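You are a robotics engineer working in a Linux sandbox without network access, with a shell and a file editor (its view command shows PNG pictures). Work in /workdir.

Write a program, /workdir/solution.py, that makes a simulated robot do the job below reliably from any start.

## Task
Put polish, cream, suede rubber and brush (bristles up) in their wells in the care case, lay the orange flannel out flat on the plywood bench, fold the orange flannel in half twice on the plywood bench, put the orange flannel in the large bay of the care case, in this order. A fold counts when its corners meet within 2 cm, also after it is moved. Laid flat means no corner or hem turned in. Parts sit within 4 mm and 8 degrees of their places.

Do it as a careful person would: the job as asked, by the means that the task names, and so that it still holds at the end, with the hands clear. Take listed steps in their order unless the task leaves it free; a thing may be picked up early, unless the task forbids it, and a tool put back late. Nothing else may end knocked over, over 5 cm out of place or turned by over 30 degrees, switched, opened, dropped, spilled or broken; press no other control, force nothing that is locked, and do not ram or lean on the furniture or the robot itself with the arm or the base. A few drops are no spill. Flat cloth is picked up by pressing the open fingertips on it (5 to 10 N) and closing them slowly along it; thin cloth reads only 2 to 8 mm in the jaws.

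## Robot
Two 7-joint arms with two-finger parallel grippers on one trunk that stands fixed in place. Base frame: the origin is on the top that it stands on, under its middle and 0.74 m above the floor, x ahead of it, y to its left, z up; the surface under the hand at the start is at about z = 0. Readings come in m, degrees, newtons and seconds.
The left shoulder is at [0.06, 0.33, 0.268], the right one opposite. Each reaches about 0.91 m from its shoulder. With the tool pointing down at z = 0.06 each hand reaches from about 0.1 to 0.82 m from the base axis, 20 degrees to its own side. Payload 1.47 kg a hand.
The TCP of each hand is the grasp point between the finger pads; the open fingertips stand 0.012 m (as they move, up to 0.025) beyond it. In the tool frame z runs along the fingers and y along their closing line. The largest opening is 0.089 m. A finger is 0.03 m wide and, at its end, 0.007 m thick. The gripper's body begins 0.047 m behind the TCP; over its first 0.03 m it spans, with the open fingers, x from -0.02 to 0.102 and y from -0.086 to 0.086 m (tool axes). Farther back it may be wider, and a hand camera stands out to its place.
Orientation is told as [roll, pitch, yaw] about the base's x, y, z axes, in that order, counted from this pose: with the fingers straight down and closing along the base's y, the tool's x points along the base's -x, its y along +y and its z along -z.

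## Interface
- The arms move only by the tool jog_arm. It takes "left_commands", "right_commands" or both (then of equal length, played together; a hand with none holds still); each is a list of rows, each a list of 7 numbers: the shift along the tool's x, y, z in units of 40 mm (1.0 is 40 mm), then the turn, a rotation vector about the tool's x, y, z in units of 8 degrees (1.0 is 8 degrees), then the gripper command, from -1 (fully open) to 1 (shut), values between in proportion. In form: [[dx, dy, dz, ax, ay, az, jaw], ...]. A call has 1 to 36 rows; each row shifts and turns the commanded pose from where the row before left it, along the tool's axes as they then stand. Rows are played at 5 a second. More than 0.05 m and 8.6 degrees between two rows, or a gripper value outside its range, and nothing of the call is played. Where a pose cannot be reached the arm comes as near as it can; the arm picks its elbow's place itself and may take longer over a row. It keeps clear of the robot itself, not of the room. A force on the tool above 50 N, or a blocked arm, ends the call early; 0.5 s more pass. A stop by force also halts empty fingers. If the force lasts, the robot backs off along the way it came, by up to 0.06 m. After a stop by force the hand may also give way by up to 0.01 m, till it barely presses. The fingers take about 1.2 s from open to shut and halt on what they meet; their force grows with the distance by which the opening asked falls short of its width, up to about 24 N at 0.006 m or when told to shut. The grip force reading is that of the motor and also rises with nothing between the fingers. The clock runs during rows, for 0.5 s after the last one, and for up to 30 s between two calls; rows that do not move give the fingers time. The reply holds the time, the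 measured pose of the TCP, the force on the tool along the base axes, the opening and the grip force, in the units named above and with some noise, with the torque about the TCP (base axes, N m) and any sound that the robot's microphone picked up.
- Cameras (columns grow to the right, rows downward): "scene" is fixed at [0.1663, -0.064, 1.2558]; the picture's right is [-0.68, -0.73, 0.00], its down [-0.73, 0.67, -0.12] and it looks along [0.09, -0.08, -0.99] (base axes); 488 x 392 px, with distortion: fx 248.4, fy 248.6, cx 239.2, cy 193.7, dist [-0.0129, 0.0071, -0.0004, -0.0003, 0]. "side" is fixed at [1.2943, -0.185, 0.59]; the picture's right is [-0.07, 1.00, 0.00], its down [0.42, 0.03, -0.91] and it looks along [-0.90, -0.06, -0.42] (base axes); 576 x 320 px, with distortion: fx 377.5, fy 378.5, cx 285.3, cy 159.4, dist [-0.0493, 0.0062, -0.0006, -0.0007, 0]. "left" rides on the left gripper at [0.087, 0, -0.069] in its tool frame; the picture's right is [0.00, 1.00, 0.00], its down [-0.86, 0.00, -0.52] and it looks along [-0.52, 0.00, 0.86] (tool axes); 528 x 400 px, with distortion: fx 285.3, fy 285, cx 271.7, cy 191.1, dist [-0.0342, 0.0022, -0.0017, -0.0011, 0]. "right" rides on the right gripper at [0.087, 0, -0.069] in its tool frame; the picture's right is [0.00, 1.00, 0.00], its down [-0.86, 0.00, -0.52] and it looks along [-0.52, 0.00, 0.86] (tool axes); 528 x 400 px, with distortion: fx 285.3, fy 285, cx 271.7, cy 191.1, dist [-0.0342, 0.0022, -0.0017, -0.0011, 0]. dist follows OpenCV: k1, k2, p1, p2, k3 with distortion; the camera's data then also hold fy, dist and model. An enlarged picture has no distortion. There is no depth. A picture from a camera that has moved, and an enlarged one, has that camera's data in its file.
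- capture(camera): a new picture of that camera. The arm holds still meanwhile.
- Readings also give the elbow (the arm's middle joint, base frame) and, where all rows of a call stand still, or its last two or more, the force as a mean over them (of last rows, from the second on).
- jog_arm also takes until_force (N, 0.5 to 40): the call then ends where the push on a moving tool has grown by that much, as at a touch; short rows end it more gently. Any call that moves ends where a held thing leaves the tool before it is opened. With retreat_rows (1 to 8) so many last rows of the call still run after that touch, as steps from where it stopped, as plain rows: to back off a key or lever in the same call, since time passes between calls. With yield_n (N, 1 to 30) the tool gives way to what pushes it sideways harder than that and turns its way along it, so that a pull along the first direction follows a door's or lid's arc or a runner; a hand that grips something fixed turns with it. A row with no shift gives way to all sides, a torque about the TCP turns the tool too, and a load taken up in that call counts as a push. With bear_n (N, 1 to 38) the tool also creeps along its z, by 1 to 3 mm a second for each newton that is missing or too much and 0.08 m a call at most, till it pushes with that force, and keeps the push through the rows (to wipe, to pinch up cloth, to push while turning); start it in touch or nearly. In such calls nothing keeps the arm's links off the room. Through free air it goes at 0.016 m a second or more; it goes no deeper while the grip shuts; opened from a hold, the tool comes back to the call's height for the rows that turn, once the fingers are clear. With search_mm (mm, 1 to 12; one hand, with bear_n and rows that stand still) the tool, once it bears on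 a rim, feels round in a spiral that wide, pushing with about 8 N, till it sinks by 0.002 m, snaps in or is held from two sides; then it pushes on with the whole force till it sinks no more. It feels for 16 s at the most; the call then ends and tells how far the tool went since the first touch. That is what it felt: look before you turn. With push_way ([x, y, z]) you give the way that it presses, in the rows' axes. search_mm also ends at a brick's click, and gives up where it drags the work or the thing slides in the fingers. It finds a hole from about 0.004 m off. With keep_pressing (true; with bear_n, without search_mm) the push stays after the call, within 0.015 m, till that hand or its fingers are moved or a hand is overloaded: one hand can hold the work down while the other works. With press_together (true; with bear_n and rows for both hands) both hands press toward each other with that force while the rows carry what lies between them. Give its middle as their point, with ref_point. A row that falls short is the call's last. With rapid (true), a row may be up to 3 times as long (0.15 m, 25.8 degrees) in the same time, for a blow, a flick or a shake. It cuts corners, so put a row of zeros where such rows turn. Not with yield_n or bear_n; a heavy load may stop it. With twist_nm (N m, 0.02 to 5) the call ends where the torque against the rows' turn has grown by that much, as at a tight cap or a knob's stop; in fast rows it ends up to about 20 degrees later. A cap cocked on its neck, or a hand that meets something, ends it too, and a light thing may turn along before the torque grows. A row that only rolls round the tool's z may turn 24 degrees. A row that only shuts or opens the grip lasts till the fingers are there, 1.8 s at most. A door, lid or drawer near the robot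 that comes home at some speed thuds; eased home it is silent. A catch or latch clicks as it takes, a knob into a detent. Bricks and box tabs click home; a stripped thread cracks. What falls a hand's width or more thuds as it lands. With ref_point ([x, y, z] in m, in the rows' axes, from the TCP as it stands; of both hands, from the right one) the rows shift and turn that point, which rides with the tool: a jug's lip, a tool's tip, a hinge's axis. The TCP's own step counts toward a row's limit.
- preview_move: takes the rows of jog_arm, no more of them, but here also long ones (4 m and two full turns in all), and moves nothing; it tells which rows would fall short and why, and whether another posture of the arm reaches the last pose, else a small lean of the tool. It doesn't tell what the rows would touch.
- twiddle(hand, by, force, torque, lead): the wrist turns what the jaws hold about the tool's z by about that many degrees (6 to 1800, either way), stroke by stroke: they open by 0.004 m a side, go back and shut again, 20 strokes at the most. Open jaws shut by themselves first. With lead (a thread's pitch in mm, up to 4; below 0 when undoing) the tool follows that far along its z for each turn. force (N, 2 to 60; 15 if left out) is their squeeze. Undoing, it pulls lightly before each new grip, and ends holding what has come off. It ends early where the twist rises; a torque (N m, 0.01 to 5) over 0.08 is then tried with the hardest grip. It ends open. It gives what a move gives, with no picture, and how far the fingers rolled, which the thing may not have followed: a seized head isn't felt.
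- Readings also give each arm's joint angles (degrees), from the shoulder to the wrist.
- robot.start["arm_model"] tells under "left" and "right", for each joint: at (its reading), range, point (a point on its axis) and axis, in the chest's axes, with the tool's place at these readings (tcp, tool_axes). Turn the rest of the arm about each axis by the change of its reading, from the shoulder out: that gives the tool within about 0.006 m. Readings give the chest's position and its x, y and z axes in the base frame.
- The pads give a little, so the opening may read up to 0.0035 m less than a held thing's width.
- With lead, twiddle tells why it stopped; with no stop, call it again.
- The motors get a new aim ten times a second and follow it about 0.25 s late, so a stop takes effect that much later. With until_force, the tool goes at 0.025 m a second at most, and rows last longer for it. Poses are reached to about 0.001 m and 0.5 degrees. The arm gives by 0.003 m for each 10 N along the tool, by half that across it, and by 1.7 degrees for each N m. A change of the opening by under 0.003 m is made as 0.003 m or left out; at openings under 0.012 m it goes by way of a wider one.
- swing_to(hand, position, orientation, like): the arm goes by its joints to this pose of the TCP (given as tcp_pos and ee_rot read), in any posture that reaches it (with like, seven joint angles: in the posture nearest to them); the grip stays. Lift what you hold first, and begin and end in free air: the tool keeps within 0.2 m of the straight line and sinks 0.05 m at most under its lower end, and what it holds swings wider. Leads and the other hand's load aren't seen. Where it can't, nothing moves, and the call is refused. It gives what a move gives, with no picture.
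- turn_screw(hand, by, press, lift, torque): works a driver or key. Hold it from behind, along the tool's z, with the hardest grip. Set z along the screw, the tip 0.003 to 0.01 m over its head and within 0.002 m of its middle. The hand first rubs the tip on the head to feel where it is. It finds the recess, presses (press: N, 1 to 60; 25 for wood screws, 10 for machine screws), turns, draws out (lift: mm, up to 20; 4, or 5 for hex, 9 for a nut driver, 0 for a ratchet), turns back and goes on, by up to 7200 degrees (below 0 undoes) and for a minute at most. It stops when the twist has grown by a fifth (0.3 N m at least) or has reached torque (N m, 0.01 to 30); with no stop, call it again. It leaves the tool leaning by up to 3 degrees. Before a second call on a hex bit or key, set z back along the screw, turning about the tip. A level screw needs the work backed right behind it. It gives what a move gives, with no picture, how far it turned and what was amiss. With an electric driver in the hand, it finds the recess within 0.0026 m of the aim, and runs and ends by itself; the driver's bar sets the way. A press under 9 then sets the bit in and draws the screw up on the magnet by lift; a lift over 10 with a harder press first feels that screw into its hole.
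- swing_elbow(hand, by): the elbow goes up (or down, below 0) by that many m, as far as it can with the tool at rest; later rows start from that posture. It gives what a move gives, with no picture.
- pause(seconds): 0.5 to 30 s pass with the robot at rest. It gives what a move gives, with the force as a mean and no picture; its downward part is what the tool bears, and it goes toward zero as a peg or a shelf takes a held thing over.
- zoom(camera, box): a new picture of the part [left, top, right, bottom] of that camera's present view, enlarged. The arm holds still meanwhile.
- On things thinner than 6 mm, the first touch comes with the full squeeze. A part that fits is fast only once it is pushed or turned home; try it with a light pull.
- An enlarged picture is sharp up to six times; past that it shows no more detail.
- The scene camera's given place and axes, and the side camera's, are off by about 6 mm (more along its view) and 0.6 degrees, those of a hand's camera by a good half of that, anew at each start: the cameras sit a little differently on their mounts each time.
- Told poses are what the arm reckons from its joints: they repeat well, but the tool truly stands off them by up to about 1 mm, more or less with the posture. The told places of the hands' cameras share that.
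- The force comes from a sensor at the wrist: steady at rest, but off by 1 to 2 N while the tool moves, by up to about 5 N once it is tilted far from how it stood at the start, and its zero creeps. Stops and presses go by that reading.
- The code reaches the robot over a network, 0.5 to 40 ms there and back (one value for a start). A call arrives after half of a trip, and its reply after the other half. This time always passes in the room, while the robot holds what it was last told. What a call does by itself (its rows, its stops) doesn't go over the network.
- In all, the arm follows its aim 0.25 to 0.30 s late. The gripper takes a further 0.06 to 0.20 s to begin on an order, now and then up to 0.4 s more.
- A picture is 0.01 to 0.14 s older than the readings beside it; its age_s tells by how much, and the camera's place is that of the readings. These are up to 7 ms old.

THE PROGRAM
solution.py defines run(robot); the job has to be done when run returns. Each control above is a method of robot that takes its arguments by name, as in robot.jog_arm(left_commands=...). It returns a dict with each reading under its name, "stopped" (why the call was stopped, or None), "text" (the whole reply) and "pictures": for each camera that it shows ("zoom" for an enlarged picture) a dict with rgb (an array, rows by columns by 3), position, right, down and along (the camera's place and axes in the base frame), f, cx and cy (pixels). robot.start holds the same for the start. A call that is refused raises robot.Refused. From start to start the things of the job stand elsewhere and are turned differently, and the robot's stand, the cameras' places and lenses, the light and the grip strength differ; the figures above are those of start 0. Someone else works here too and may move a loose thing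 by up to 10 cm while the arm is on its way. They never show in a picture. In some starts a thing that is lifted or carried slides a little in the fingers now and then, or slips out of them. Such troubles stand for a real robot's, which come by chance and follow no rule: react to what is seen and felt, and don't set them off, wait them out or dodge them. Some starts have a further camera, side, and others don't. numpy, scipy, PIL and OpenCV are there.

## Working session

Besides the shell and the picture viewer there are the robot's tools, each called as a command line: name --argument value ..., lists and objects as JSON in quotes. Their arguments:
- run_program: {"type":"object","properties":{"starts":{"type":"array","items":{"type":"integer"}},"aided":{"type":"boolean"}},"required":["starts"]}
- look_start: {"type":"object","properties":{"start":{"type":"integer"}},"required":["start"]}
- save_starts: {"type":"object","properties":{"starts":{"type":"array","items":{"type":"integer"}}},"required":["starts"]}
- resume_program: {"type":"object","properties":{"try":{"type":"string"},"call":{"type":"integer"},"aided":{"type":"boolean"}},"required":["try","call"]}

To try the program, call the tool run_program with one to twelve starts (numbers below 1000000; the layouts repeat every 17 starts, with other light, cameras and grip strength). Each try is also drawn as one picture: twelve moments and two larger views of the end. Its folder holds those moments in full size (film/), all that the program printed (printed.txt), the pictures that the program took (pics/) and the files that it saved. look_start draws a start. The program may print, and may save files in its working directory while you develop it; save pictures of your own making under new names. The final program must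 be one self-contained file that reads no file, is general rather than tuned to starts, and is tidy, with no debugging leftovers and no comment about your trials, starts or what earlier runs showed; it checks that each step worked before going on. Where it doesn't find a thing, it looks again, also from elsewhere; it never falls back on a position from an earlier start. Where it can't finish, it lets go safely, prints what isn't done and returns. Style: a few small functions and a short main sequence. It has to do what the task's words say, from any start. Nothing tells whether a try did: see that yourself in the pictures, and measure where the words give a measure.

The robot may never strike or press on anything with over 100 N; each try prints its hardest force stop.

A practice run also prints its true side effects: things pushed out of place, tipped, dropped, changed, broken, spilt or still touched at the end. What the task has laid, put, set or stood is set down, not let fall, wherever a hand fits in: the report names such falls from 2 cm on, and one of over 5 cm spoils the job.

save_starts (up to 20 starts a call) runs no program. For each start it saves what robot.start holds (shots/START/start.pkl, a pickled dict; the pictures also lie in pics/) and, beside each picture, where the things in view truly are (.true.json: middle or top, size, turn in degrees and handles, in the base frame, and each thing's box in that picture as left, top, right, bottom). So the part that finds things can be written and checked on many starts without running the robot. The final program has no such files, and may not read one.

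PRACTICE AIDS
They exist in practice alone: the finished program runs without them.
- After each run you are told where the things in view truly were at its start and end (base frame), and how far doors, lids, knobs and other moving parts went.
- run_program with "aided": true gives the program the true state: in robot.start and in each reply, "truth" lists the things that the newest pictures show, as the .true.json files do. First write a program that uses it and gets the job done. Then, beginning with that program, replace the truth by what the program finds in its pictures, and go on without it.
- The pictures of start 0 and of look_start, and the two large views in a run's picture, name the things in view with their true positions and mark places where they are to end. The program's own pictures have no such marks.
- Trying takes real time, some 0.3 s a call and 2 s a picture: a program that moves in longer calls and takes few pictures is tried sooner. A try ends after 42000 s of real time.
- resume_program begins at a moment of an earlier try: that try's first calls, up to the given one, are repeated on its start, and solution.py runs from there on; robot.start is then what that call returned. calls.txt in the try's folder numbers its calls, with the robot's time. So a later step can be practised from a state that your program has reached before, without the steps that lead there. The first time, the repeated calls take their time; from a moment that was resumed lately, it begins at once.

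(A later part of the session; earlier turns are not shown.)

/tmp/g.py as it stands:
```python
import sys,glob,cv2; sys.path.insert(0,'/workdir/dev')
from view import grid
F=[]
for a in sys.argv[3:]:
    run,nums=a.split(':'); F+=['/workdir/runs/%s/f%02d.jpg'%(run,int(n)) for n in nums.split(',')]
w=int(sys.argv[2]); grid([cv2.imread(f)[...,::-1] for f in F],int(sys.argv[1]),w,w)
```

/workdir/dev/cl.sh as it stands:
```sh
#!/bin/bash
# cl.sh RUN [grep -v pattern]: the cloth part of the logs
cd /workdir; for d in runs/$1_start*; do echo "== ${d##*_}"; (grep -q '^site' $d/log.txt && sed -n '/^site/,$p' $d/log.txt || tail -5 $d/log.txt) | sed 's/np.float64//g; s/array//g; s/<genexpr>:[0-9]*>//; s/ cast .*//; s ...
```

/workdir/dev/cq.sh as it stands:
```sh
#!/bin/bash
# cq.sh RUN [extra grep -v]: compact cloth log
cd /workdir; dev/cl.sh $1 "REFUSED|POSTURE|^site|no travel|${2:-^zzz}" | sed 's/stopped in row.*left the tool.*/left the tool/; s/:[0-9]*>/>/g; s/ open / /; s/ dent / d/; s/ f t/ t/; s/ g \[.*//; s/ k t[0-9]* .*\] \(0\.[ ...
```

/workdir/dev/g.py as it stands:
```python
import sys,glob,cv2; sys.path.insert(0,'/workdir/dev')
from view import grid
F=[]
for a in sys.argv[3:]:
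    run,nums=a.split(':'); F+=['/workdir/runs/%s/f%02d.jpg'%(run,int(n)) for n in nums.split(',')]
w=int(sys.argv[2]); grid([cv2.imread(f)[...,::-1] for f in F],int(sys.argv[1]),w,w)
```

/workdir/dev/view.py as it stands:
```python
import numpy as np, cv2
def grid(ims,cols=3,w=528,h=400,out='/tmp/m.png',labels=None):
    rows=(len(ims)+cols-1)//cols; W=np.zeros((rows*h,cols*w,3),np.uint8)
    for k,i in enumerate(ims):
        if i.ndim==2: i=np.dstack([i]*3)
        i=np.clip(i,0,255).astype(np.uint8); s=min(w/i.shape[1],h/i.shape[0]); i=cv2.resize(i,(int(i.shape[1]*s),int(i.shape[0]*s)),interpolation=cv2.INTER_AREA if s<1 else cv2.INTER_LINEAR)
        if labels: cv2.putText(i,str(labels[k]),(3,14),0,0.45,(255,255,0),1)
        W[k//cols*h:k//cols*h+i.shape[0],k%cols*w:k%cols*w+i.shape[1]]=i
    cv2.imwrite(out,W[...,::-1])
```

run_program --starts '[2,3,5,6,8,9,10,11,12,14,15,16]' --aided true

```text
start 2: the program ran to its end; ended at 786 s after 460 calls; force stops 0; side effects: none; picture: runs/055_start2/film.png
truly, at the start (base frame, m): red polish tin middle [0.222, -0.315, 0.025], turned 90.0 degrees; blue cream jar middle [0.214, 0.078, 0.021], turned -174.0 degrees; shoe brush middle [0.222, -0.195, 0.028], turned 90.0 degrees; grey suede rubber middle [0.129, -0.071, 0.012], turned 142.0 degrees; orange flannel middle [0.283, 0.155, 0.016], its own corners [[0.351, 0.185, 0.001], [0.253, 0.227, 0.002], [0.185, 0.129, 0.01], [0.363, 0.089, 0.006]], 30% lying open; plywood bench top [0.152, -0.21, 0.0], turned 90.0 degrees; large bay of the care case top [0.392, -0.233, 0.017], turned 90.0 degrees; wooden care case middle [0.392, -0.16, 0.027], turned 90.0 degrees; care kit board middle [0.337, -0.16, 0.006], turned 90.0 degrees
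truly, at the end (base frame, m): red polish tin middle [0.222, -0.315, 0.025], turned 90.0 degrees; blue cream jar middle [0.148, 0.05, 0.02], turned 12.0 degrees; shoe brush middle [0.222, -0.195, 0.028], turned 90.0 degrees; grey suede rubber middle [0.129, -0.071, 0.012], turned 142.0 degrees; orange flannel middle [0.377, 0.312, 0.012], its own corners [[0.399, 0.44, 0.001], [0.362, 0.213, 0.001], [0.339, 0.164, 0.011], [0.425, 0.37, 0.003]], 32% lying open; plywood bench top [0.152, -0.21, 0.0], turned 90.0 degrees; large bay of the care case top [0.392, -0.233, 0.017], turned 90.0 degrees
Not finished: practice limit

start 3: the program ran to its end; ended at 864 s after 486 calls; force stops 0; side effects: none; picture: runs/055_start3/film.png
truly, at the start (base frame, m): red polish tin middle [0.222, -0.315, 0.025], turned 90.0 degrees; blue cream jar middle [0.247, 0.051, 0.021], turned 90.0 degrees; shoe brush middle [0.222, -0.195, 0.028], turned 90.0 degrees; grey suede rubber middle [0.209, -0.022, 0.024], turned -93.0 degrees; orange flannel middle [0.318, 0.18, 0.018], its own corners [[0.406, 0.188, 0.001], [0.308, 0.244, 0.002], [0.21, 0.181, 0.002], [0.386, 0.085, 0.002]], 28% lying open; plywood bench top [0.152, -0.21, 0.0], turned 90.0 degrees; large bay of the care case top [0.392, -0.232, 0.017], turned 90.0 degrees; wooden care case middle [0.392, -0.16, 0.027], turned 90.0 degrees; care kit board middle [0.337, -0.16, 0.006], turned 90.0 degrees
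truly, at the end (base frame, m): red polish tin middle [0.222, -0.315, 0.025], turned 90.0 degrees; blue cream jar middle [0.247, 0.051, 0.021], turned 90.0 degrees; shoe brush middle [0.222, -0.195, 0.028], turned 90.0 degrees; grey suede rubber middle [0.209, -0.022, 0.024], turned -93.0 degrees; orange flannel middle [0.393, 0.293, 0.015], its own corners [[0.358, 0.473, 0.008], [0.353, 0.296, 0.004], [0.391, 0.117, 0.001], [0.356, 0.325, 0.001]], 27% lying open; plywood bench top [0.152, -0.21, 0.0], turned 90.0 degrees; large bay of the care case top [0.392, -0.232, 0.017], turned 90.0 degrees; near heel margin middle [0.166, 0.673, 0.186], turned to 77.1 degrees (shut 0.0, open 80.0); near waist margin middle [0.17, 0.726, 0.186], turned to 75.9 degrees (shut 0.0, open 80.0); far heel margin middle [0.108, 0.673, 0.186], turned to 74.5 degrees (shut 0.0, open 80.0); near ball margin middle [0.176, 0.779, 0.187], turned to 77.9 degrees (shut 0.0, open 80.0); far waist margin middle [0.104, 0.726, 0.186], turned to 74.1 degrees (shut 0.0, open 80.0); far ball margin middle [0.1, 0.779, 0.186], turned to 76.6 degrees (shut 0.0, open 80.0)
truly, parts that move: near heel margin turns from 0 (shut) to 80 (open) degrees: 77.1 at the start, 77.1 to 77.1 on the way, 77.1 at the end; near waist margin turns from 0 (shut) to 80 (open) degrees: 75.9 at the start, 75.9 to 75.9 on the way, 75.9 at the end; far heel margin turns from 0 (shut) to 80 (open) degrees: 74.5 at the start, 74.5 to 74.5 on the way, 74.5 at the end; near ball margin turns from 0 (shut) to 80 (open) degrees: 77.9 at the start, 77.9 to 77.9 on the way, 77.9 at the end; far waist margin turns from 0 (shut) to 80 (open) degrees: 74.1 at the start, 74.1 to 74.1 on the way, 74.1 at the end; far ball margin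 turns from 0 (shut) to 80 (open) degrees: 76.6 at the start, 76.6 to 76.6 on the way, 76.6 at the end
Not finished: practice limit

start 5: the program ran to its end; ended at 704 s after 352 calls; force stops 0; side effects: none; picture: runs/055_start5/film.png
truly, at the start (base frame, m): red polish tin middle [0.222, -0.315, 0.025], turned 90.0 degrees; blue cream jar middle [0.188, -0.003, 0.033], turned -89.0 degrees; shoe brush middle [0.222, -0.195, 0.028], turned 90.0 degrees; grey suede rubber middle [0.152, -0.08, 0.02], turned -146.0 degrees; orange flannel middle [0.249, 0.14, 0.021], its own corners [[0.339, 0.163, 0.001], [0.253, 0.209, 0.002], [0.144, 0.153, 0.001], [0.285, 0.056, 0.004]], 27% lying open; plywood bench top [0.152, -0.21, 0.0], turned 90.0 degrees; large bay of the care case top [0.392, -0.232, 0.017], turned 90.0 degrees; wooden care case middle [0.392, -0.16, 0.027], turned 90.0 degrees; care kit board middle [0.337, -0.16, 0.006], turned 90.0 degrees
truly, at the end (base frame, m): red polish tin middle [0.222, -0.315, 0.025], turned 90.0 degrees; blue cream jar middle [0.188, -0.003, 0.033], turned -89.0 degrees; shoe brush middle [0.222, -0.195, 0.028], turned 90.0 degrees; grey suede rubber middle [0.152, -0.08, 0.02], turned -146.0 degrees; orange flannel middle [0.335, 0.39, 0.021], its own corners [[0.305, 0.302, 0.004], [0.347, 0.387, 0.003], [0.402, 0.443, 0.02], [0.269, 0.326, 0.019]], 18% lying open; plywood bench top [0.152, -0.21, 0.0], turned 90.0 degrees; large bay of the care case top [0.392, -0.232, 0.017], turned 90.0 degrees; near heel margin middle [0.166, 0.673, 0.186], turned to 77.1 degrees (shut 0.0, open 80.0); near waist margin middle [0.17, 0.726, 0.186], turned to 75.9 degrees (shut 0.0, open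 80.0); far heel margin middle [0.108, 0.673, 0.186], turned to 74.5 degrees (shut 0.0, open 80.0); near ball margin middle [0.176, 0.779, 0.187], turned to 77.9 degrees (shut 0.0, open 80.0); far waist margin middle [0.104, 0.726, 0.186], turned to 74.1 degrees (shut 0.0, open 80.0); far ball margin middle [0.1, 0.779, 0.186], turned to 76.6 degrees (shut 0.0, open 80.0)
truly, parts that move: near heel margin turns from 0 (shut) to 80 (open) degrees: 77.1 at the start, 77.1 to 77.1 on the way, 77.1 at the end; near waist margin turns from 0 (shut) to 80 (open) degrees: 75.9 at the start, 75.9 to 75.9 on the way, 75.9 at the end; far heel margin turns from 0 (shut) to 80 (open) degrees: 74.5 at the start, 74.5 to 74.5 on the way, 74.5 at the end; near ball margin turns from 0 (shut) to 80 (open) degrees: 77.9 at the start, 77.9 to 77.9 on the way, 77.9 at the end; far waist margin turns from 0 (shut) to 80 (open) degrees: 74.1 at the start, 74.1 to 74.1 on the way, 74.1 at the end; far ball margin turns from 0 (shut) to 80 (open) degrees: 76.6 at the start, 76.6 to 76.6 on the way, 76.6 at the end
Not finished: practice limit

start 6: the program ran to its end; ended at 693 s after 399 calls; force stops 0; side effects: none; picture: runs/055_start6/film.png
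truly, at the start (base frame, m): red polish tin middle [0.222, -0.315, 0.025], turned 90.0 degrees; blue cream jar middle [0.138, 0.018, 0.021], turned 156.0 degrees; shoe brush middle [0.222, -0.195, 0.028], turned 90.0 degrees; grey suede rubber middle [0.138, -0.055, 0.016], turned -90.0 degrees; orange flannel middle [0.274, 0.186, 0.016], its own corners [[0.365, 0.192, 0.001], [0.273, 0.252, 0.002], [0.18, 0.205, 0.01], [0.352, 0.089, 0.003]], 30% lying open; plywood bench top [0.152, -0.21, 0.0], turned 90.0 degrees; large bay of the care case top [0.392, -0.232, 0.017], turned 90.0 degrees; wooden care case middle [0.392, -0.16, 0.027], turned 90.0 degrees; care kit board middle [0.337, -0.16, 0.006], turned 90.0 degrees
truly, at the end (base frame, m): red polish tin middle [0.222, -0.315, 0.025], turned 90.0 degrees; blue cream jar middle [0.138, 0.018, 0.021], turned 156.0 degrees; shoe brush middle [0.222, -0.195, 0.028], turned 90.0 degrees; grey suede rubber middle [0.138, -0.055, 0.016], turned -90.0 degrees; orange flannel middle [0.398, -0.223, 0.021], its own corners [[0.467, -0.157, 0.019], [0.465, -0.154, 0.018], [0.468, -0.156, 0.028], [0.466, -0.153, 0.021]], 26% lying open; plywood bench top [0.152, -0.21, 0.0], turned 90.0 degrees; large bay of the care case top [0.392, -0.232, 0.017], turned 90.0 degrees
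Not finished: practice limit

start 8: the program ran to its end; ended at 672 s after 373 calls; force stops 0; side effects: none; picture: runs/055_start8/film.png
truly, at the start (base frame, m): red polish tin middle [0.222, -0.315, 0.025], turned 90.0 degrees; blue cream jar middle [0.194, -0.041, 0.033], turned 144.0 degrees; shoe brush middle [0.222, -0.195, 0.028], turned 90.0 degrees; grey suede rubber middle [0.158, -0.124, 0.021], turned -170.0 degrees; orange flannel middle [0.305, 0.166, 0.017], its own corners [[0.391, 0.169, 0.007], [0.304, 0.236, 0.002], [0.202, 0.164, 0.006], [0.347, 0.075, 0.005]], 29% lying open; plywood bench top [0.152, -0.21, 0.0], turned 90.0 degrees; large bay of the care case top [0.392, -0.232, 0.017], turned 90.0 degrees; wooden care case middle [0.392, -0.16, 0.027], turned 90.0 degrees; care kit board middle [0.337, -0.16, 0.006], turned 90.0 degrees
truly, at the end (base frame, m): red polish tin middle [0.222, -0.315, 0.025], turned 90.0 degrees; blue cream jar middle [0.194, -0.041, 0.033], turned 144.0 degrees; shoe brush middle [0.222, -0.195, 0.028], turned 90.0 degrees; grey suede rubber middle [0.158, -0.124, 0.021], turned -170.0 degrees; orange flannel middle [0.454, 0.225, 0.009], its own corners [[0.5, 0.103, 0.007], [0.52, 0.353, 0.001], [0.382, 0.358, 0.001], [0.316, 0.109, 0.009]], 58% lying open; plywood bench top [0.152, -0.21, 0.0], turned 90.0 degrees; large bay of the care case top [0.392, -0.232, 0.017], turned 90.0 degrees; near heel margin middle [0.166, 0.673, 0.186], turned to 77.1 degrees (shut 0.0, open 80.0); near waist margin middle [0.17, 0.726, 0.186], turned to 75.9 degrees (shut 0.0, open 80.0); far heel margin middle [0.108, 0.673, 0.186], turned to 74.5 degrees (shut 0.0, open 80.0)
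truly, parts that move: near heel margin turns from 0 (shut) to 80 (open) degrees: 77.1 at the start, 77.1 to 77.1 on the way, 77.1 at the end; near waist margin turns from 0 (shut) to 80 (open) degrees: 75.9 at the start, 75.9 to 75.9 on the way, 75.9 at the end; far heel margin turns from 0 (shut) to 80 (open) degrees: 74.5 at the start, 74.5 to 74.5 on the way, 74.5 at the end
Not finished: practice limit

start 9: the program ran to its end; ended at 922 s after 477 calls; force stops 0; side effects: none; picture: runs/055_start9/film.png
truly, at the start (base frame, m): red polish tin middle [0.222, -0.315, 0.025], turned 90.0 degrees; blue cream jar middle [0.204, 0.063, 0.021], turned -48.0 degrees; shoe brush middle [0.222, -0.195, 0.028], turned 90.0 degrees; grey suede rubber middle [0.292, 0.062, 0.012], turned -39.0 degrees; orange flannel middle [0.336, 0.217, 0.018], its own corners [[0.413, 0.255, 0.001], [0.307, 0.289, 0.002], [0.235, 0.183, 0.003], [0.436, 0.149, 0.004]], 30% lying open; plywood bench top [0.152, -0.21, 0.0], turned 90.0 degrees; large bay of the care case top [0.392, -0.232, 0.017], turned 90.0 degrees; wooden care case middle [0.392, -0.16, 0.027], turned 90.0 degrees; care kit board middle [0.337, -0.16, 0.006], turned 90.0 degrees
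truly, at the end (base frame, m): red polish tin middle [0.222, -0.315, 0.025], turned 90.0 degrees; blue cream jar middle [0.204, 0.063, 0.021], turned -48.0 degrees; shoe brush middle [0.222, -0.195, 0.028], turned 90.0 degrees; grey suede rubber middle [0.292, 0.062, 0.012], turned -39.0 degrees; orange flannel middle [0.462, 0.235, 0.003], its own corners [[0.516, 0.101, 0.003], [0.345, 0.076, 0.001], [0.323, 0.372, 0.001], [0.507, 0.356, 0.002]], 78% lying open; plywood bench top [0.152, -0.21, 0.0], turned 90.0 degrees; large bay of the care case top [0.392, -0.233, 0.017], turned 90.0 degrees
Not finished: practice limit

start 10: the program ran to its end; ended at 450 s after 256 calls; force stops 0; side effects: none; picture: runs/055_start10/film.png
truly, at the start (base frame, m): red polish tin middle [0.222, -0.315, 0.025], turned 90.0 degrees; blue cream jar middle [0.209, 0.079, 0.02], turned -178.0 degrees; shoe brush middle [0.222, -0.195, 0.028], turned 90.0 degrees; grey suede rubber middle [0.153, -0.123, 0.02], turned -165.0 degrees; orange flannel middle [0.304, 0.206, 0.018], its own corners [[0.373, 0.253, 0.001], [0.268, 0.269, 0.002], [0.21, 0.138, 0.001], [0.411, 0.174, 0.004]], 32% lying open; large bay of the care case top [0.392, -0.233, 0.017], turned 90.0 degrees; wooden care case middle [0.392, -0.16, 0.027], turned 90.0 degrees; care kit board middle [0.337, -0.16, 0.006], turned 90.0 degrees
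truly, at the end (base frame, m): red polish tin middle [0.222, -0.315, 0.025], turned 90.0 degrees; blue cream jar middle [0.209, 0.079, 0.02], turned -178.0 degrees; shoe brush middle [0.222, -0.195, 0.028], turned 90.0 degrees; grey suede rubber middle [0.153, -0.123, 0.02], turned -165.0 degrees; orange flannel middle [0.394, -0.229, 0.022], its own corners [[0.464, -0.163, 0.018], [0.466, -0.166, 0.028], [0.466, -0.156, 0.02], [0.47, -0.169, 0.021]], 26% lying open; plywood bench top [0.152, -0.21, 0.0], turned 90.0 degrees; large bay of the care case top [0.392, -0.232, 0.017], turned 90.0 degrees; near waist margin middle [0.17, 0.726, 0.186], turned to 75.9 degrees (shut 0.0, open 80.0)
truly, parts that move: near waist margin turns from 0 (shut) to 80 (open) degrees: 75.9 at the start, 75.9 to 75.9 on the way, 75.9 at the end

start 11: the program ran to its end; ended at 674 s after 375 calls; force stops 0; side effects: none; picture: runs/055_start11/film.png
truly, at the start (base frame, m): red polish tin middle [0.222, -0.315, 0.025], turned 90.0 degrees; blue cream jar middle [0.13, -0.108, 0.021], turned -84.0 degrees; shoe brush middle [0.222, -0.195, 0.028], turned 90.0 degrees; grey suede rubber middle [0.125, -0.019, 0.012], turned 5.0 degrees; orange flannel middle [0.381, 0.199, 0.017], its own corners [[0.472, 0.214, 0.001], [0.364, 0.272, 0.002], [0.271, 0.184, 0.001], [0.473, 0.125, 0.003]], 32% lying open; plywood bench top [0.152, -0.21, 0.0], turned 90.0 degrees; large bay of the care case top [0.392, -0.232, 0.017], turned 90.0 degrees; wooden care case middle [0.392, -0.16, 0.027], turned 90.0 degrees; care kit board middle [0.337, -0.16, 0.006], turned 90.0 degrees
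truly, at the end (base frame, m): red polish tin middle [0.222, -0.315, 0.025], turned 90.0 degrees; blue cream jar middle [0.13, -0.108, 0.021], turned -84.0 degrees; shoe brush middle [0.222, -0.195, 0.028], turned 90.0 degrees; grey suede rubber middle [0.125, -0.019, 0.012], turned 5.0 degrees; orange flannel middle [0.364, 0.293, 0.014], its own corners [[0.357, 0.321, 0.001], [0.403, 0.454, 0.001], [0.399, 0.311, 0.001], [0.296, 0.119, 0.001]], 46% lying open; plywood bench top [0.152, -0.21, 0.0], turned 90.0 degrees; large bay of the care case top [0.392, -0.232, 0.017], turned 90.0 degrees
Not finished: practice limit

start 12: the program ran to its end; ended at 464 s after 263 calls; force stops 0; side effects: none; picture: runs/055_start12/film.png
truly, at the start (base frame, m): red polish tin middle [0.222, -0.315, 0.025], turned 90.0 degrees; blue cream jar middle [0.147, -0.031, 0.026], turned 64.0 degrees; shoe brush middle [0.199, -0.164, 0.028], turned 166.0 degrees; grey suede rubber middle [0.141, 0.04, 0.012], turned 168.0 degrees; orange flannel middle [0.282, 0.147, 0.019], its own corners [[0.37, 0.157, 0.001], [0.267, 0.213, 0.002], [0.181, 0.149, 0.003], [0.359, 0.062, 0.004]], 29% lying open; plywood bench top [0.152, -0.21, 0.0], turned 90.0 degrees; large bay of the care case top [0.392, -0.232, 0.017], turned 90.0 degrees; wooden care case middle [0.392, -0.16, 0.027], turned 90.0 degrees; care kit board middle [0.337, -0.16, 0.006], turned 90.0 degrees
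truly, at the end (base frame, m): red polish tin middle [0.222, -0.315, 0.025], turned 90.0 degrees; blue cream jar middle [0.147, -0.031, 0.026], turned 64.0 degrees; shoe brush middle [0.199, -0.164, 0.028], turned 166.0 degrees; grey suede rubber middle [0.141, 0.04, 0.012], turned 168.0 degrees; orange flannel middle [0.395, -0.224, 0.021], its own corners [[0.463, -0.155, 0.019], [0.461, -0.152, 0.018], [0.465, -0.156, 0.028], [0.466, -0.152, 0.02]], 27% lying open; plywood bench top [0.152, -0.21, 0.0], turned 90.0 degrees; large bay of the care case top [0.392, -0.232, 0.017], turned 90.0 degrees; near heel margin middle [0.166, 0.673, 0.186], turned to 77.1 degrees (shut 0.0, open 80.0); near waist margin middle [0.17, 0.726, 0.186], turned to 75.9 degrees (shut 0.0, open 80.0); far heel margin middle [0.108, 0.673, 0.186], turned to 74.5 degrees (shut 0.0, open 80.0); near ball margin middle [0.176, 0.779, 0.187], turned to 77.9 degrees (shut 0.0, open 80.0); far waist margin middle [0.104, 0.726, 0.186], turned to 74.1 degrees (shut 0.0, open 80.0); far ball margin middle [0.1, 0.779, 0.186], turned to 76.6 degrees (shut 0.0, open 80.0)
truly, parts that move: near heel margin turns from 0 (shut) to 80 (open) degrees: 77.1 at the start, 77.1 to 77.1 on the way, 77.1 at the end; near waist margin turns from 0 (shut) to 80 (open) degrees: 75.9 at the start, 75.9 to 75.9 on the way, 75.9 at the end; far heel margin turns from 0 (shut) to 80 (open) degrees: 74.5 at the start, 74.5 to 74.5 on the way, 74.5 at the end; near ball margin turns from 0 (shut) to 80 (open) degrees: 77.9 at the start, 77.9 to 77.9 on the way, 77.9 at the end; far waist margin turns from 0 (shut) to 80 (open) degrees: 74.1 at the start, 74.1 to 74.1 on the way, 74.1 at the end; far ball margin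 turns from 0 (shut) to 80 (open) degrees: 76.6 at the start, 76.6 to 76.6 on the way, 76.6 at the end

start 14: the program ran to its end; ended at 664 s after 353 calls; force stops 0; side effects: none; picture: runs/055_start14/film.png
truly, at the start (base frame, m): red polish tin middle [0.222, -0.315, 0.025], turned 90.0 degrees; blue cream jar middle [0.195, -0.019, 0.033], turned 33.0 degrees; shoe brush middle [0.218, -0.147, 0.028], turned -133.0 degrees; grey suede rubber middle [0.24, 0.075, 0.012], turned 168.0 degrees; orange flannel middle [0.263, 0.203, 0.019], its own corners [[0.348, 0.229, 0.006], [0.242, 0.277, 0.002], [0.155, 0.143, 0.001], [0.361, 0.15, 0.003]], 30% lying open; plywood bench top [0.152, -0.21, 0.0], turned 90.0 degrees; large bay of the care case top [0.392, -0.232, 0.017], turned 90.0 degrees; wooden care case middle [0.392, -0.16, 0.027], turned 90.0 degrees; care kit board middle [0.337, -0.16, 0.006], turned 90.0 degrees
truly, at the end (base frame, m): red polish tin middle [0.222, -0.315, 0.025], turned 90.0 degrees; blue cream jar middle [0.195, -0.019, 0.033], turned 33.0 degrees; shoe brush middle [0.218, -0.147, 0.028], turned -133.0 degrees; grey suede rubber middle [0.24, 0.075, 0.012], turned 168.0 degrees; orange flannel middle [0.458, 0.199, -0.006], its own corners [[0.318, 0.05, 0.001], [0.561, 0.054, -0.057], [0.554, 0.346, -0.057], [0.319, 0.346, 0.008]], 84% lying open; plywood bench top [0.152, -0.21, 0.0], turned 90.0 degrees; large bay of the care case top [0.392, -0.232, 0.017], turned 90.0 degrees
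Not finished: practice limit

start 15: the program ran to its end; ended at 598 s after 342 calls; force stops 0; side effects: none; picture: runs/055_start15/film.png
truly, at the start (base frame, m): red polish tin middle [0.222, -0.315, 0.025], turned 90.0 degrees; blue cream jar middle [0.176, 0.072, 0.021], turned 153.0 degrees; shoe brush middle [0.222, -0.195, 0.028], turned 90.0 degrees; grey suede rubber middle [0.158, -0.056, 0.021], turned -136.0 degrees; orange flannel middle [0.287, 0.219, 0.02], its own corners [[0.368, 0.234, 0.005], [0.283, 0.296, 0.002], [0.268, 0.214, 0.044], [0.347, 0.147, 0.004]], 22% lying open; plywood bench top [0.152, -0.21, 0.0], turned 90.0 degrees; large bay of the care case top [0.392, -0.232, 0.017], turned 90.0 degrees; wooden care case middle [0.392, -0.16, 0.027], turned 90.0 degrees; care kit board middle [0.337, -0.16, 0.006], turned 90.0 degrees
truly, at the end (base frame, m): red polish tin middle [0.222, -0.315, 0.025], turned 90.0 degrees; blue cream jar middle [0.176, 0.072, 0.021], turned 153.0 degrees; shoe brush middle [0.222, -0.195, 0.028], turned 90.0 degrees; grey suede rubber middle [0.158, -0.056, 0.021], turned -136.0 degrees; orange flannel middle [0.395, -0.226, 0.022], its own corners [[0.466, -0.156, 0.02], [0.472, -0.165, 0.02], [0.465, -0.151, 0.018], [0.464, -0.172, 0.038]], 27% lying open; plywood bench top [0.152, -0.21, 0.0], turned 90.0 degrees; large bay of the care case top [0.392, -0.232, 0.017], turned 90.0 degrees

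start 16: the program ran to its end; ended at 648 s after 351 calls; force stops 0; side effects: none; picture: runs/055_start16/film.png
truly, at the start (base frame, m): red polish tin middle [0.272, -0.315, 0.025], turned 90.0 degrees; blue cream jar middle [0.192, -0.046, 0.021], turned 63.0 degrees; shoe brush middle [0.214, -0.169, 0.028], turned 13.0 degrees; grey suede rubber middle [0.33, 0.073, 0.012], turned 91.0 degrees; orange flannel middle [0.306, 0.239, 0.021], its own corners [[0.382, 0.26, 0.001], [0.273, 0.29, 0.002], [0.244, 0.266, 0.025], [0.394, 0.145, 0.003]], 23% lying open; plywood bench top [0.202, -0.21, 0.0], turned 90.0 degrees; large bay of the care case top [0.442, -0.232, 0.017], turned 90.0 degrees; wooden care case middle [0.442, -0.16, 0.027], turned 90.0 degrees; care kit board middle [0.387, -0.16, 0.006], turned 90.0 degrees
truly, at the end (base frame, m): red polish tin middle [0.272, -0.315, 0.025], turned 90.0 degrees; blue cream jar middle [0.192, -0.046, 0.021], turned 63.0 degrees; shoe brush middle [0.214, -0.169, 0.028], turned 13.0 degrees; grey suede rubber middle [0.33, 0.073, 0.012], turned 91.0 degrees; orange flannel middle [0.35, 0.359, 0.016], its own corners [[0.351, 0.235, 0.026], [0.404, 0.423, 0.015], [0.411, 0.386, 0.013], [0.309, 0.225, 0.009]], 29% lying open; plywood bench top [0.202, -0.21, 0.0], turned 90.0 degrees; large bay of the care case top [0.442, -0.232, 0.017], turned 90.0 degrees
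Not finished: practice limit
```

```bash
cd /workdir; dev/cq.sh 055 | sed 's/top-low \[\[[^ ]*//; s/ \[\[[-0-9].*\]\]//; s/faces \([0-9.]*\) \[[^]]*\]/faces \1/; s/NOPINCH /x/g; s/ \[\]//g'
```

```text
== start10 
#0 t35 [225,178] d78 r26 s31 0.32 pinch l=1.3 [2.4] T0 #1k [300,292] pinch r=0.6 [2.4] sp 299>311 #2k [204] pinch r1=1.3 [2.4] sp 203>209 
#3 t174 [304,231] d33 r24 s70 0.71 pinch l=1.2 r=0.8 [2.4,2.4] EDGE 
#4 t220 [296,223] d6 r8 s75 0.77 
#5 t249 [299,297] d7 r8 s100 [0] 0.99 fold_once pinch l=1.3 r=1.1 [2.4,2.4] 
#6 t296 [302,150] d6 r5 s52 [1] 0.50  fold_again 
#7 t318 [297,150] d8 r18 s50 [1] 0.51  faces 0.0028 
#8 t347 [155,151] d8 r10 s26 [2] 0.26 G 19 put_in_bay 
#9 t370 [153,152] d6 r8 s26 [2] 0.27 G 18 
#10 t388 [153,151] d7 r9 s26 [2] 0.27 G 18 faces 0.0048 
#11 t447 [152,146] d7 r3 s25 [2] 0.26 G 14 
== start11 
#0 t35 [207,180] d56 r29 s32 0.32 pinch l=1.3 [2.0] T0 #1k [234,278,276,231] xr=2.6 xr=0.9 xr=1.7 xr=2.0 T90 #2k [174,251,233] xr=2.2 pinch r=1.0 [2.9] sp 250>292 #3k [171,284,247] SHORT t 239.7 right pinch r=1.1 [2.9] sp 170>212 
#4 t286 [276,242] d54 r26 s62 0.61 xl=2.1 r=1.0 xl=2.5 r=2.0 pinch l=1.2 [2.3] T0 #5k [276,269] xr=0.9 pinch r=1.1 [2.9] sp 268>304 #6k [177,251,236] xr=2.0 SHORT t 467.0 right xr1=-10.9 pinch r=1.3 [2.9] #7k [257,237] pinch r=1.5 [2.3] sp 256>274 #8k noT #9k T0 #10k [259,274] xr=1.0 pinch r=0.8 [8.1] sp 273>291 #11k T-45 
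#12 t670 [350,156] d65 r28 s46 0.46 END t674 0.46 
== start12 
#0 t35 [191,183] d66 r27 s28 0.29 pinch l=1.2 [2.4] T0 #1k [264,245] pinch r=1.6 [4.1] sp 263>281 #2k [184,276,256] pinch r=1.4 [2.4] sp 183>219 
#3 t170 [291,224] d37 r22 s64 0.64 pinch l=1.3 r=1.3 [2.4,2.4] EDGE 
#4 t220 [294,223] d6 r5 s74 0.78 
#5 t248 [297,296] d8 r5 s100 [0] 1.00 fold_once pinch l=1.1 r=1.2 [2.4,2.9] 
#6 t306 [299,152] d7 r4 s51 [1] 0.52  fold_again 
#7 t329 [295,151] d9 r13 s49 [1] 0.51  faces 0.0029 
#8 t358 [152,152] d5 r11 s26 [2] 0.26 G 7 put_in_bay 
#9 t383 [152,152] d5 r10 s26 [2] 0.27 G 8 
#10 t401 [151,150] d5 r10 s26 [2] 0.26 G 14 faces 0.0043 
#11 t460 [149,146] d4 r3 s25 [2] 0.27 G 11 
== start14 
#0 t37 [220,179] d86 r29 s29 0.30 xl2=2.8 pinch l=1.6 [2.4] T0 #1k [247,241] pinch r=1.7 [2.0] sp 246>282 #2k [191,261,245] pinch r=1.2 [2.4] SHORT t 187.5 right 
#3 t206 [298,211] d27 r24 s66 0.66 pinch l=2.0 r=1.6 [2.0,2.0] EDGE 
#4 t261 [298,236] d15 r10 s77 0.81 
#5 t289 [299,296] d21 r22 s98 0.97 pinch l=1.7 r=1.3 [2.4,2.8] EDGE 
#6 t342 [297,237] d4 r6 s80 0.84 
#7 t372 [300,295] d24 r20 s97 0.96 pinch l=1.7 r=1.4 [2.4,2.4] EDGE 
#8 t422 [296,238] d5 r8 s80 0.83 
#9 t452 [300,295] d24 r19 s97 0.96 pinch l=1.7 r=1.5 [2.4,2.4] EDGE 
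#10 t500 [296,238] d4 r6 s80 0.84 
#11 t528 [302,295] d22 r20 s97 0.96 pinch l=1.9 r=1.3 [2.4,2.4] EDGE 
#12 t582 [296,238] d4 r6 s80 0.83 
#13 t611 [301,294] d21 r19 s97 0.96 pinch l=1.8 r=1.4 [2.4,2.4] EDGE 
#14 t662 [297,238] d5 r6 s80 0.84 END t664 0.84 
== start15 
#0 t38 [191,161] d73 r23 s22 0.22 xl=3.9 xl=11.4 xl=2.2 xl2=4.4 xl=3.0 pinch l1=2.9 [2.0] T0 
#1 t143 [335,123] d38 r22 s36 0.36 xl=2.7 r=1.7 pinch l=1.3 [2.3] T0 #2k [282,254] pinch r=1.9 [2.0] sp 281>323 #3k [206,286,277] pinch r1=2.0 [2.3] sp 205>205 
#4 t311 [304,224] d39 r24 s64 0.64 pinch l=1.3 r=1.5 [2.3,2.3] EDGE 
#5 t363 [294,223] d8 r6 s74 0.77 
#6 t391 [297,297] d10 r10 s99 [0] 0.99 fold_once pinch l=1.3 r=1.6 [2.3,2.3] 
#7 t439 [300,151] d10 r6 s51 [1] 0.52  fold_again 
#8 t460 [296,151] d11 r14 s50 [1] 0.51  faces 0.0029 
#9 t489 [153,151] d9 r14 s26 [2] 0.27 G 26 put_in_bay 
#10 t513 [153,153] d8 r13 s26 [2] 0.27 G 24 
#11 t531 [151,151] d8 r13 s26 [2] 0.27 G 24 faces 0.0049 
#12 t594 [149,148] d8 r3 s24 [2] 0.27 G 29 
== start16 
#0 t35 [193,161] d77 r23 s22 0.23 pinch l=1.1 [2.5] T0 #1k [285,251] xr=10.9 xr=1.7 T90 #2k [257] pinch r=1.6 [1.7] sp 256>316 #3k [213,210] xr1=2.0 SHORT t 203.4 right pinch r1=2.0 [2.5] sp 209>209 #4k [214,219,202] xr=2.7 pinch r=1.4 [2.0] sp 218>308 #5k [175,260,242] SHORT t 312.9 right pinch r=1.7 [2.5] sp 174>234 #6k [224] xr=3.1 T45 #7k T-45 
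#8 t405 [350,143] d63 r27 s38 0.39 xl=2.4 pinch l=1.5 [2.5] T0 #9k T90 #10k [223,225] xr=2.3 xr=2.7 T0 #11k T-90 #12k [184] xr1=3.3 noT #13k [182] xr2=3.6 T0 #14k T45 #15k T-45 
#16 t645 [261,120] d34 r27 s29 0.29 END t648 0.29 
== start2 
#0 t36 [204,176] d78 r23 s29 0.30 xl=2.3 xl=4.2 pinch l=1.2 [2.3] T0 #1k [200] xr1=2.5 T90 #2k T0 #3k [195,173] xr=3.2 xr1=3.9 T-90 #4k [171,196] no plan {'left': 1,'right': 3} xr=3.6 noT #5k [171,204] no plan {'left': 1,'right': 3} xr2=3.1 T0 #6k [185,182] pinch r1=1.8 [2.8] #7k [254,227,226] xr=2.5 pinch r=1.9 [3.2] sp 226>232 
#8 t384 [313,113] d60 r25 s28 0.29 xl=4.0 r=0.9 xl=2.6 pinch l=2.0 [2.1] T0 #9k [210,252] xr=3.0 xr=3.0 T90 #10k [219] xr=4.2 T0 #11k [257] xr=2.1 T-90 #12k [248,242] xr=3.7 xr=3.1 noT #13k [247,235] xr=3.5 xr=6.1 T0 #14k [259,210,221,212,223] xr=3.1 xr=2.8 xr=6.6 xr=5.5 xr=2.9 T45 #15k [252,216] xr=2.2 xr=3.2 T-45 
#16 t782 [297,112] d34 r23 s31 0.32 END t786 0.32 
== start3 
#0 t36 [208,172] d63 r29 s28 0.28 pinch l=1.3 [2.4] T0 #1k [198,241] xr=2.9 xr=2.9 T90 #2k [198,174,189] xr=4.2 xr1=3.9 xr=3.7 T0 #3k [242] xr=3.2 T-90 #4k [242,241] xr=2.5 xr=3.0 noT #5k [241] xr=2.7 T0 #6k [201,240] xr=3.1 xr=3.2 T45 #7k [206,219] xr=3.1 xr=3.4 T-45 
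#8 t386 [302,156] d90 r18 s38 0.38 xl=2.4 r=3.0 STOP t 431.1 left the tool xl=1.8 [0.0] MISHAP t431 flatten>first_grip>first_grip>pinch>pinch>go:1097 [0.0,0.0339] 
#9 t442 [301,164] d96 r18 s39 0.40 xl=2.8 r=3.0 xl=2.3 xl=2.2 xl=4.0 xl=3.5 pinch l=2.3 [2.4] T0 
#10 t555 [358,134] d74 r23 s37 0.37 xl=2.0 pinch l=1.9 [2.9] T0 #11k [186,217,226] xr1=7.0 xr=5.5 xr=3.5 T90 #12k [173] xr=3.8 T0 #13k [225] xr=3.6 T-90 #14k noT #15k T0 #16k [215,211] xr=2.7 xr=4.7 T45 #17k [223] xr=2.8 T-45 
#18 t860 [354,100] d54 r23 s26 0.27 END t864 0.27 
== start5 
#0 t36 [203,177] d71 r27 s27 0.27 xl1=2.9 pinch l=1.1 [3.8] T0 #1k [186] xr=2.3 T90 #2k [216,182] xr=2.2 xr=3.1 T0 #3k [185] xr1=2.4 T-90 #4k [229,227] pinch r=1.9 [2.6] sp 228>270 #5k [200,249] pinch r=1.6 [2.6] sp 199>217 #6k [209,229] xr=3.5 xr=2.2 T45 #7k [207] xr=2.4 T-45 
#8 t406 [266,135] d63 r25 s27 0.27 xl=3.2 xl=2.1 xl=1.3 pinch l=5.0 [2.6] T0 
#9 t500 [223,108] d47 r22 s20 0.22 xl=3.2 xl=3.9 xl=3.7 pinch l=2.0 [3.2] T0 #10k noT #11k T0 #12k T-90 #13k T180 #14k T0 #15k T45 #16k T-45 
#17 t700 [182,133] d48 r23 s18 0.18 END t704 0.18 
== start6 
#0 t37 [199,177] d41 r26 s30 0.30 pinch l=1.5 [2.4] T0 #1k [267,258] pinch r=1.2 [2.0] sp 266>284 #2k [172,276,265] pinch r=1.4 [2.4] sp 171>219 #3k [215,231,216] xr=2.3 pinch r=0.9 [2.0] sp 230>308 #4k [264,258] xr=3.0 xr=2.6 noT #5k [262,277] xr=2.9 xr=2.4 T0 #6k [269,272] pinch r=1.4 [2.9] sp 268>298 #7k [204,260,244] pinch r=1.3 [2.4] sp 203>203 
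#8 t415 [294,206] d24 r24 s63 0.62 pinch l=1.5 r=1.3 [2.4,2.4] sp 251>251 EDGE 
#9 t460 [295,236] d18 r12 s75 0.78 
#10 t489 [298,297] d12 r11 s99 [0] 0.98 fold_once pinch l=1.3 r=1.1 [2.4,2.4] 
#11 t538 [298,151] d10 r6 s50 [1] 0.50  fold_again 
#12 t559 [298,152] d11 r10 s50 [1] 0.50  faces 0.0029 
#13 t588 [152,151] d7 r10 s26 [2] 0.27 G 11 put_in_bay 
#14 t610 [153,151] d7 r9 s26 [2] 0.27 G 12 
#15 t629 [151,151] d7 r9 s26 [2] 0.27 G 12 faces 0.0044 
#16 t689 [148,145] d5 r4 s24 [2] 0.26 G 11 
== start8 
#0 t35 [234,159] d73 r27 s28 0.29 xl=4.8 xl=2.7 pinch l=1.4 [10.7] T0 #1k [223,187] xr=2.8 xr=3.5 noT #2k [226,193] xr=3.1 xr=3.8 T0 #3k [222,180] xr=2.2 xr=3.2 T-90 #4k T180 #5k T0 #6k [209,207] xr=2.4 xr=2.9 T45 #7k [219] pinch r=1.4 [2.5] sp 218>302 
#8 t376 [338,149] d98 r21 s31 0.32 pinch l=1.2 [2.5] T0 #9k [268,275] pinch r=1.1 [2.5] sp 267>291 #10k [225,285,269] pinch r=1.2 [2.5] sp 224>224 #11k [238,217] pinch r=1.0 [2.0] sp 237>309 #12k noT #13k T0 #14k [274,282] pinch r=1.1 [2.0] sp 273>297 #15k [192,272,262] pinch r=1.2 [2.5] sp 191>215 
#16 t669 [254,229] d53 r27 s57 0.58 END t672 0.58 
== start9 
#0 t36 [197,191] d73 r25 s30 0.30 pinch l=0.8 [2.4] T0 #1k [263,244] pinch r=2.0 [3.2] sp 262>280 #2k [196,251,240] pinch r=1.5 [2.4] sp 195>225 
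#3 t177 [297,226] d25 r27 s69 0.69 pinch l=0.9 r=1.4 [2.4,2.4] EDGE 
#4 t227 [297,226] d8 r5 s76 0.78 
#5 t257 [299,299] d62 r29 s94 0.93 pinch l=0.7 r=1.4 [2.0,2.4] EDGE 
#6 t311 [298,242] d6 r8 s81 0.83 
#7 t340 [299,298] d62 r30 s94 0.93 pinch l=0.9 r=1.5 [2.4,2.4] EDGE 
#8 t394 [298,223] d11 r10 s74 0.77 
#9 t425 [299,297] d61 r29 s93 0.93 pinch l=0.8 r=1.7 [2.0,2.4] EDGE 
#10 t476 [297,239] d23 r15 s77 0.80 
#11 t504 [299,297] d56 r21 s94 0.93 pinch l=0.9 r=1.5 [2.4,2.4] EDGE 
#12 t563 [298,223] d11 r11 s74 0.77 
#13 t593 [294,294] d56 r27 s91 0.90 xl=2.8 pinch l1=1.5 [2.4] T0 #14k [291,295] xr=1.3 xr=1.5 T90 #15k [233,234] xr=2.1 xr=3.0 T0 #16k [286,286] xr=2.4 xr=1.5 T-90 #17k [292,284] pinch r=1.5 [2.0] sp 291>321 #18k [227,281,269] pinch r=1.5 [2.4] sp 226>232 
#19 t919 [299,235] d14 r22 s79 0.78 END t922 0.78 
```

```bash
cd /workdir; python dev/g.py 7 220 055_start2:0,1,2,3,6,7,8 055_start3:0,1,2,3,4,8,10 055_start5:0,1,2,4,5,8,9 055_start8:0,1,4,7,8,10,11 055_start16:0,1,2,3,4,5,6 055_start11:1,2,3,4,6,7,8
```

```text
(no output)
```

View /tmp/m.png

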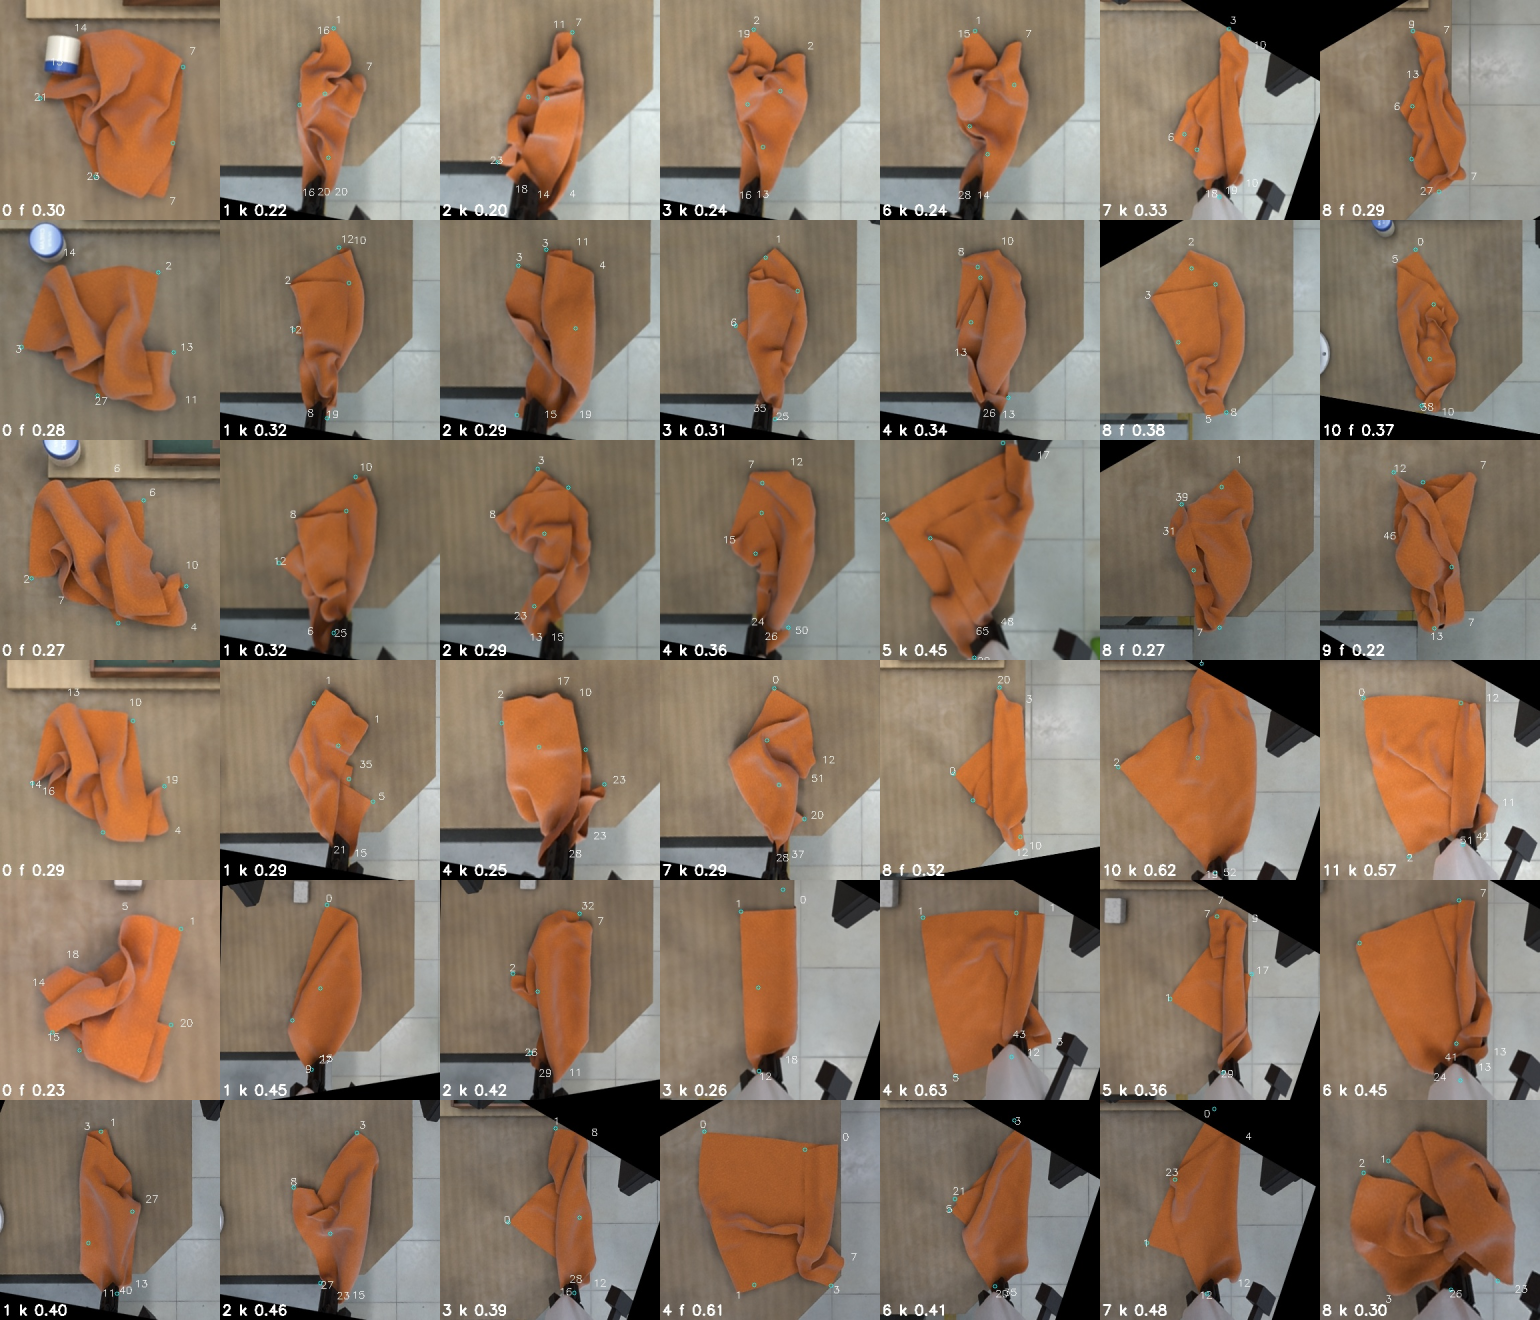

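```bash
cd /workdir; python dev/g.py 5 320 055_start9:2,3,5,7,11 055_start14:2,3,5,7,13 055_start15:4,6,8,9,12 055_start10:5,6,7,8,11; grep -h -E "G [0-9]|top-low" runs/055_start{15,10,12}/log.txt | cut -c1-170
```

```text
#7 f t439 [300, 151] dent 10 r6 s51 [1] open 0.52 top-low [[-1, 4, 2], [-7, 9, 3]]
#8 f t460 [296, 151] dent 11 r14 s50 [1] open 0.51 top-low [[4, 5, 4], [2, 11, 3]]
#9 f t489 [153, 151] dent 9 r14 s26 [2] open 0.27 G 26 [[-8, -2, 1], [5, 6, 3], [-2, 0, 1], [6, -4, 23]]
#10 f t513 [153, 153] dent 8 r13 s26 [2] open 0.27 G 24 [[8, 2, 2], [-5, -5, 3], [3, -1, 1], [-5, 4, 22]]
#11 f t531 [151, 151] dent 8 r13 s26 [2] open 0.27 G 24 [[7, 1, 1], [-5, -6, 3], [2, -1, 1], [-5, 5, 21]]
#12 f t594 [149, 148] dent 8 r3 s24 [2] open 0.27 G 29 [[3, 4, 20], [1, -7, 20], [6, 8, 18], [-10, -6, 38]]
END t598 open 0.27 G 29 [[3, 4, 20], [1, -7, 20], [6, 8, 18], [-10, -6, 38]]
#6 f t296 [302, 150] dent 6 r5 s52 [1] open 0.50 top-low [[-2, 5, 1], [-6, 9, 5]]
#7 f t318 [297, 150] dent 8 r18 s50 [1] open 0.51 top-low [[2, 5, 0], [2, 10, 5]]
#8 f t347 [155, 151] dent 8 r10 s26 [2] open 0.26 G 19 [[2, 0, 1], [-2, -2, 10], [-8, -2, 1], [9, 5, 4]]
#9 f t370 [153, 152] dent 6 r8 s26 [2] open 0.27 G 18 [[-2, -1, 1], [2, 2, 10], [9, 2, 1], [-9, -3, 3]]
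#10 f t388 [153, 151] dent 7 r9 s26 [2] open 0.27 G 18 [[-2, -1, 1], [2, 3, 10], [8, 2, -1], [-9, -4, 3]]
#11 f t447 [152, 146] dent 7 r3 s25 [2] open 0.26 G 14 [[-1, 2, 18], [-2, -1, 28], [5, 6, 20], [-1, -6, 21]]
END t450 open 0.26 G 14 [[-1, 2, 18], [-2, -1, 28], [5, 6, 20], [-1, -6, 21]]
#6 f t306 [299, 152] dent 7 r4 s51 [1] open 0.52 top-low [[-1, -1, 3], [-4, 2, 2]]
#7 f t329 [295, 151] dent 9 r13 s49 [1] open 0.51 top-low [[3, 5, 12], [-1, 4, 2]]
#8 f t358 [152, 152] dent 5 r11 s26 [2] open 0.26 G 7 [[4, 1, 3], [1, -2, 1], [-1, -1, 8], [-3, 1, 3]]
#9 f t383 [152, 152] dent 5 r10 s26 [2] open 0.27 G 8 [[-3, -1, 3], [0, 2, 1], [1, 1, 9], [3, -1, 4]]
#10 f t401 [151, 150] dent 5 r10 s26 [2] open 0.26 G 14 [[-3, -1, 1], [-2, 2, -7], [2, 0, 6], [3, -1, 1]]
#11 f t460 [149, 146] dent 4 r3 s25 [2] open 0.27 G 11 [[-1, 0, 19], [-1, 3, 18], [-1, -2, 28], [3, 0, 20]]
END t464 open 0.27 G 11 [[-1, 0, 19], [-1, 3, 18], [-1, -2, 28], [3, 0, 20]]
```

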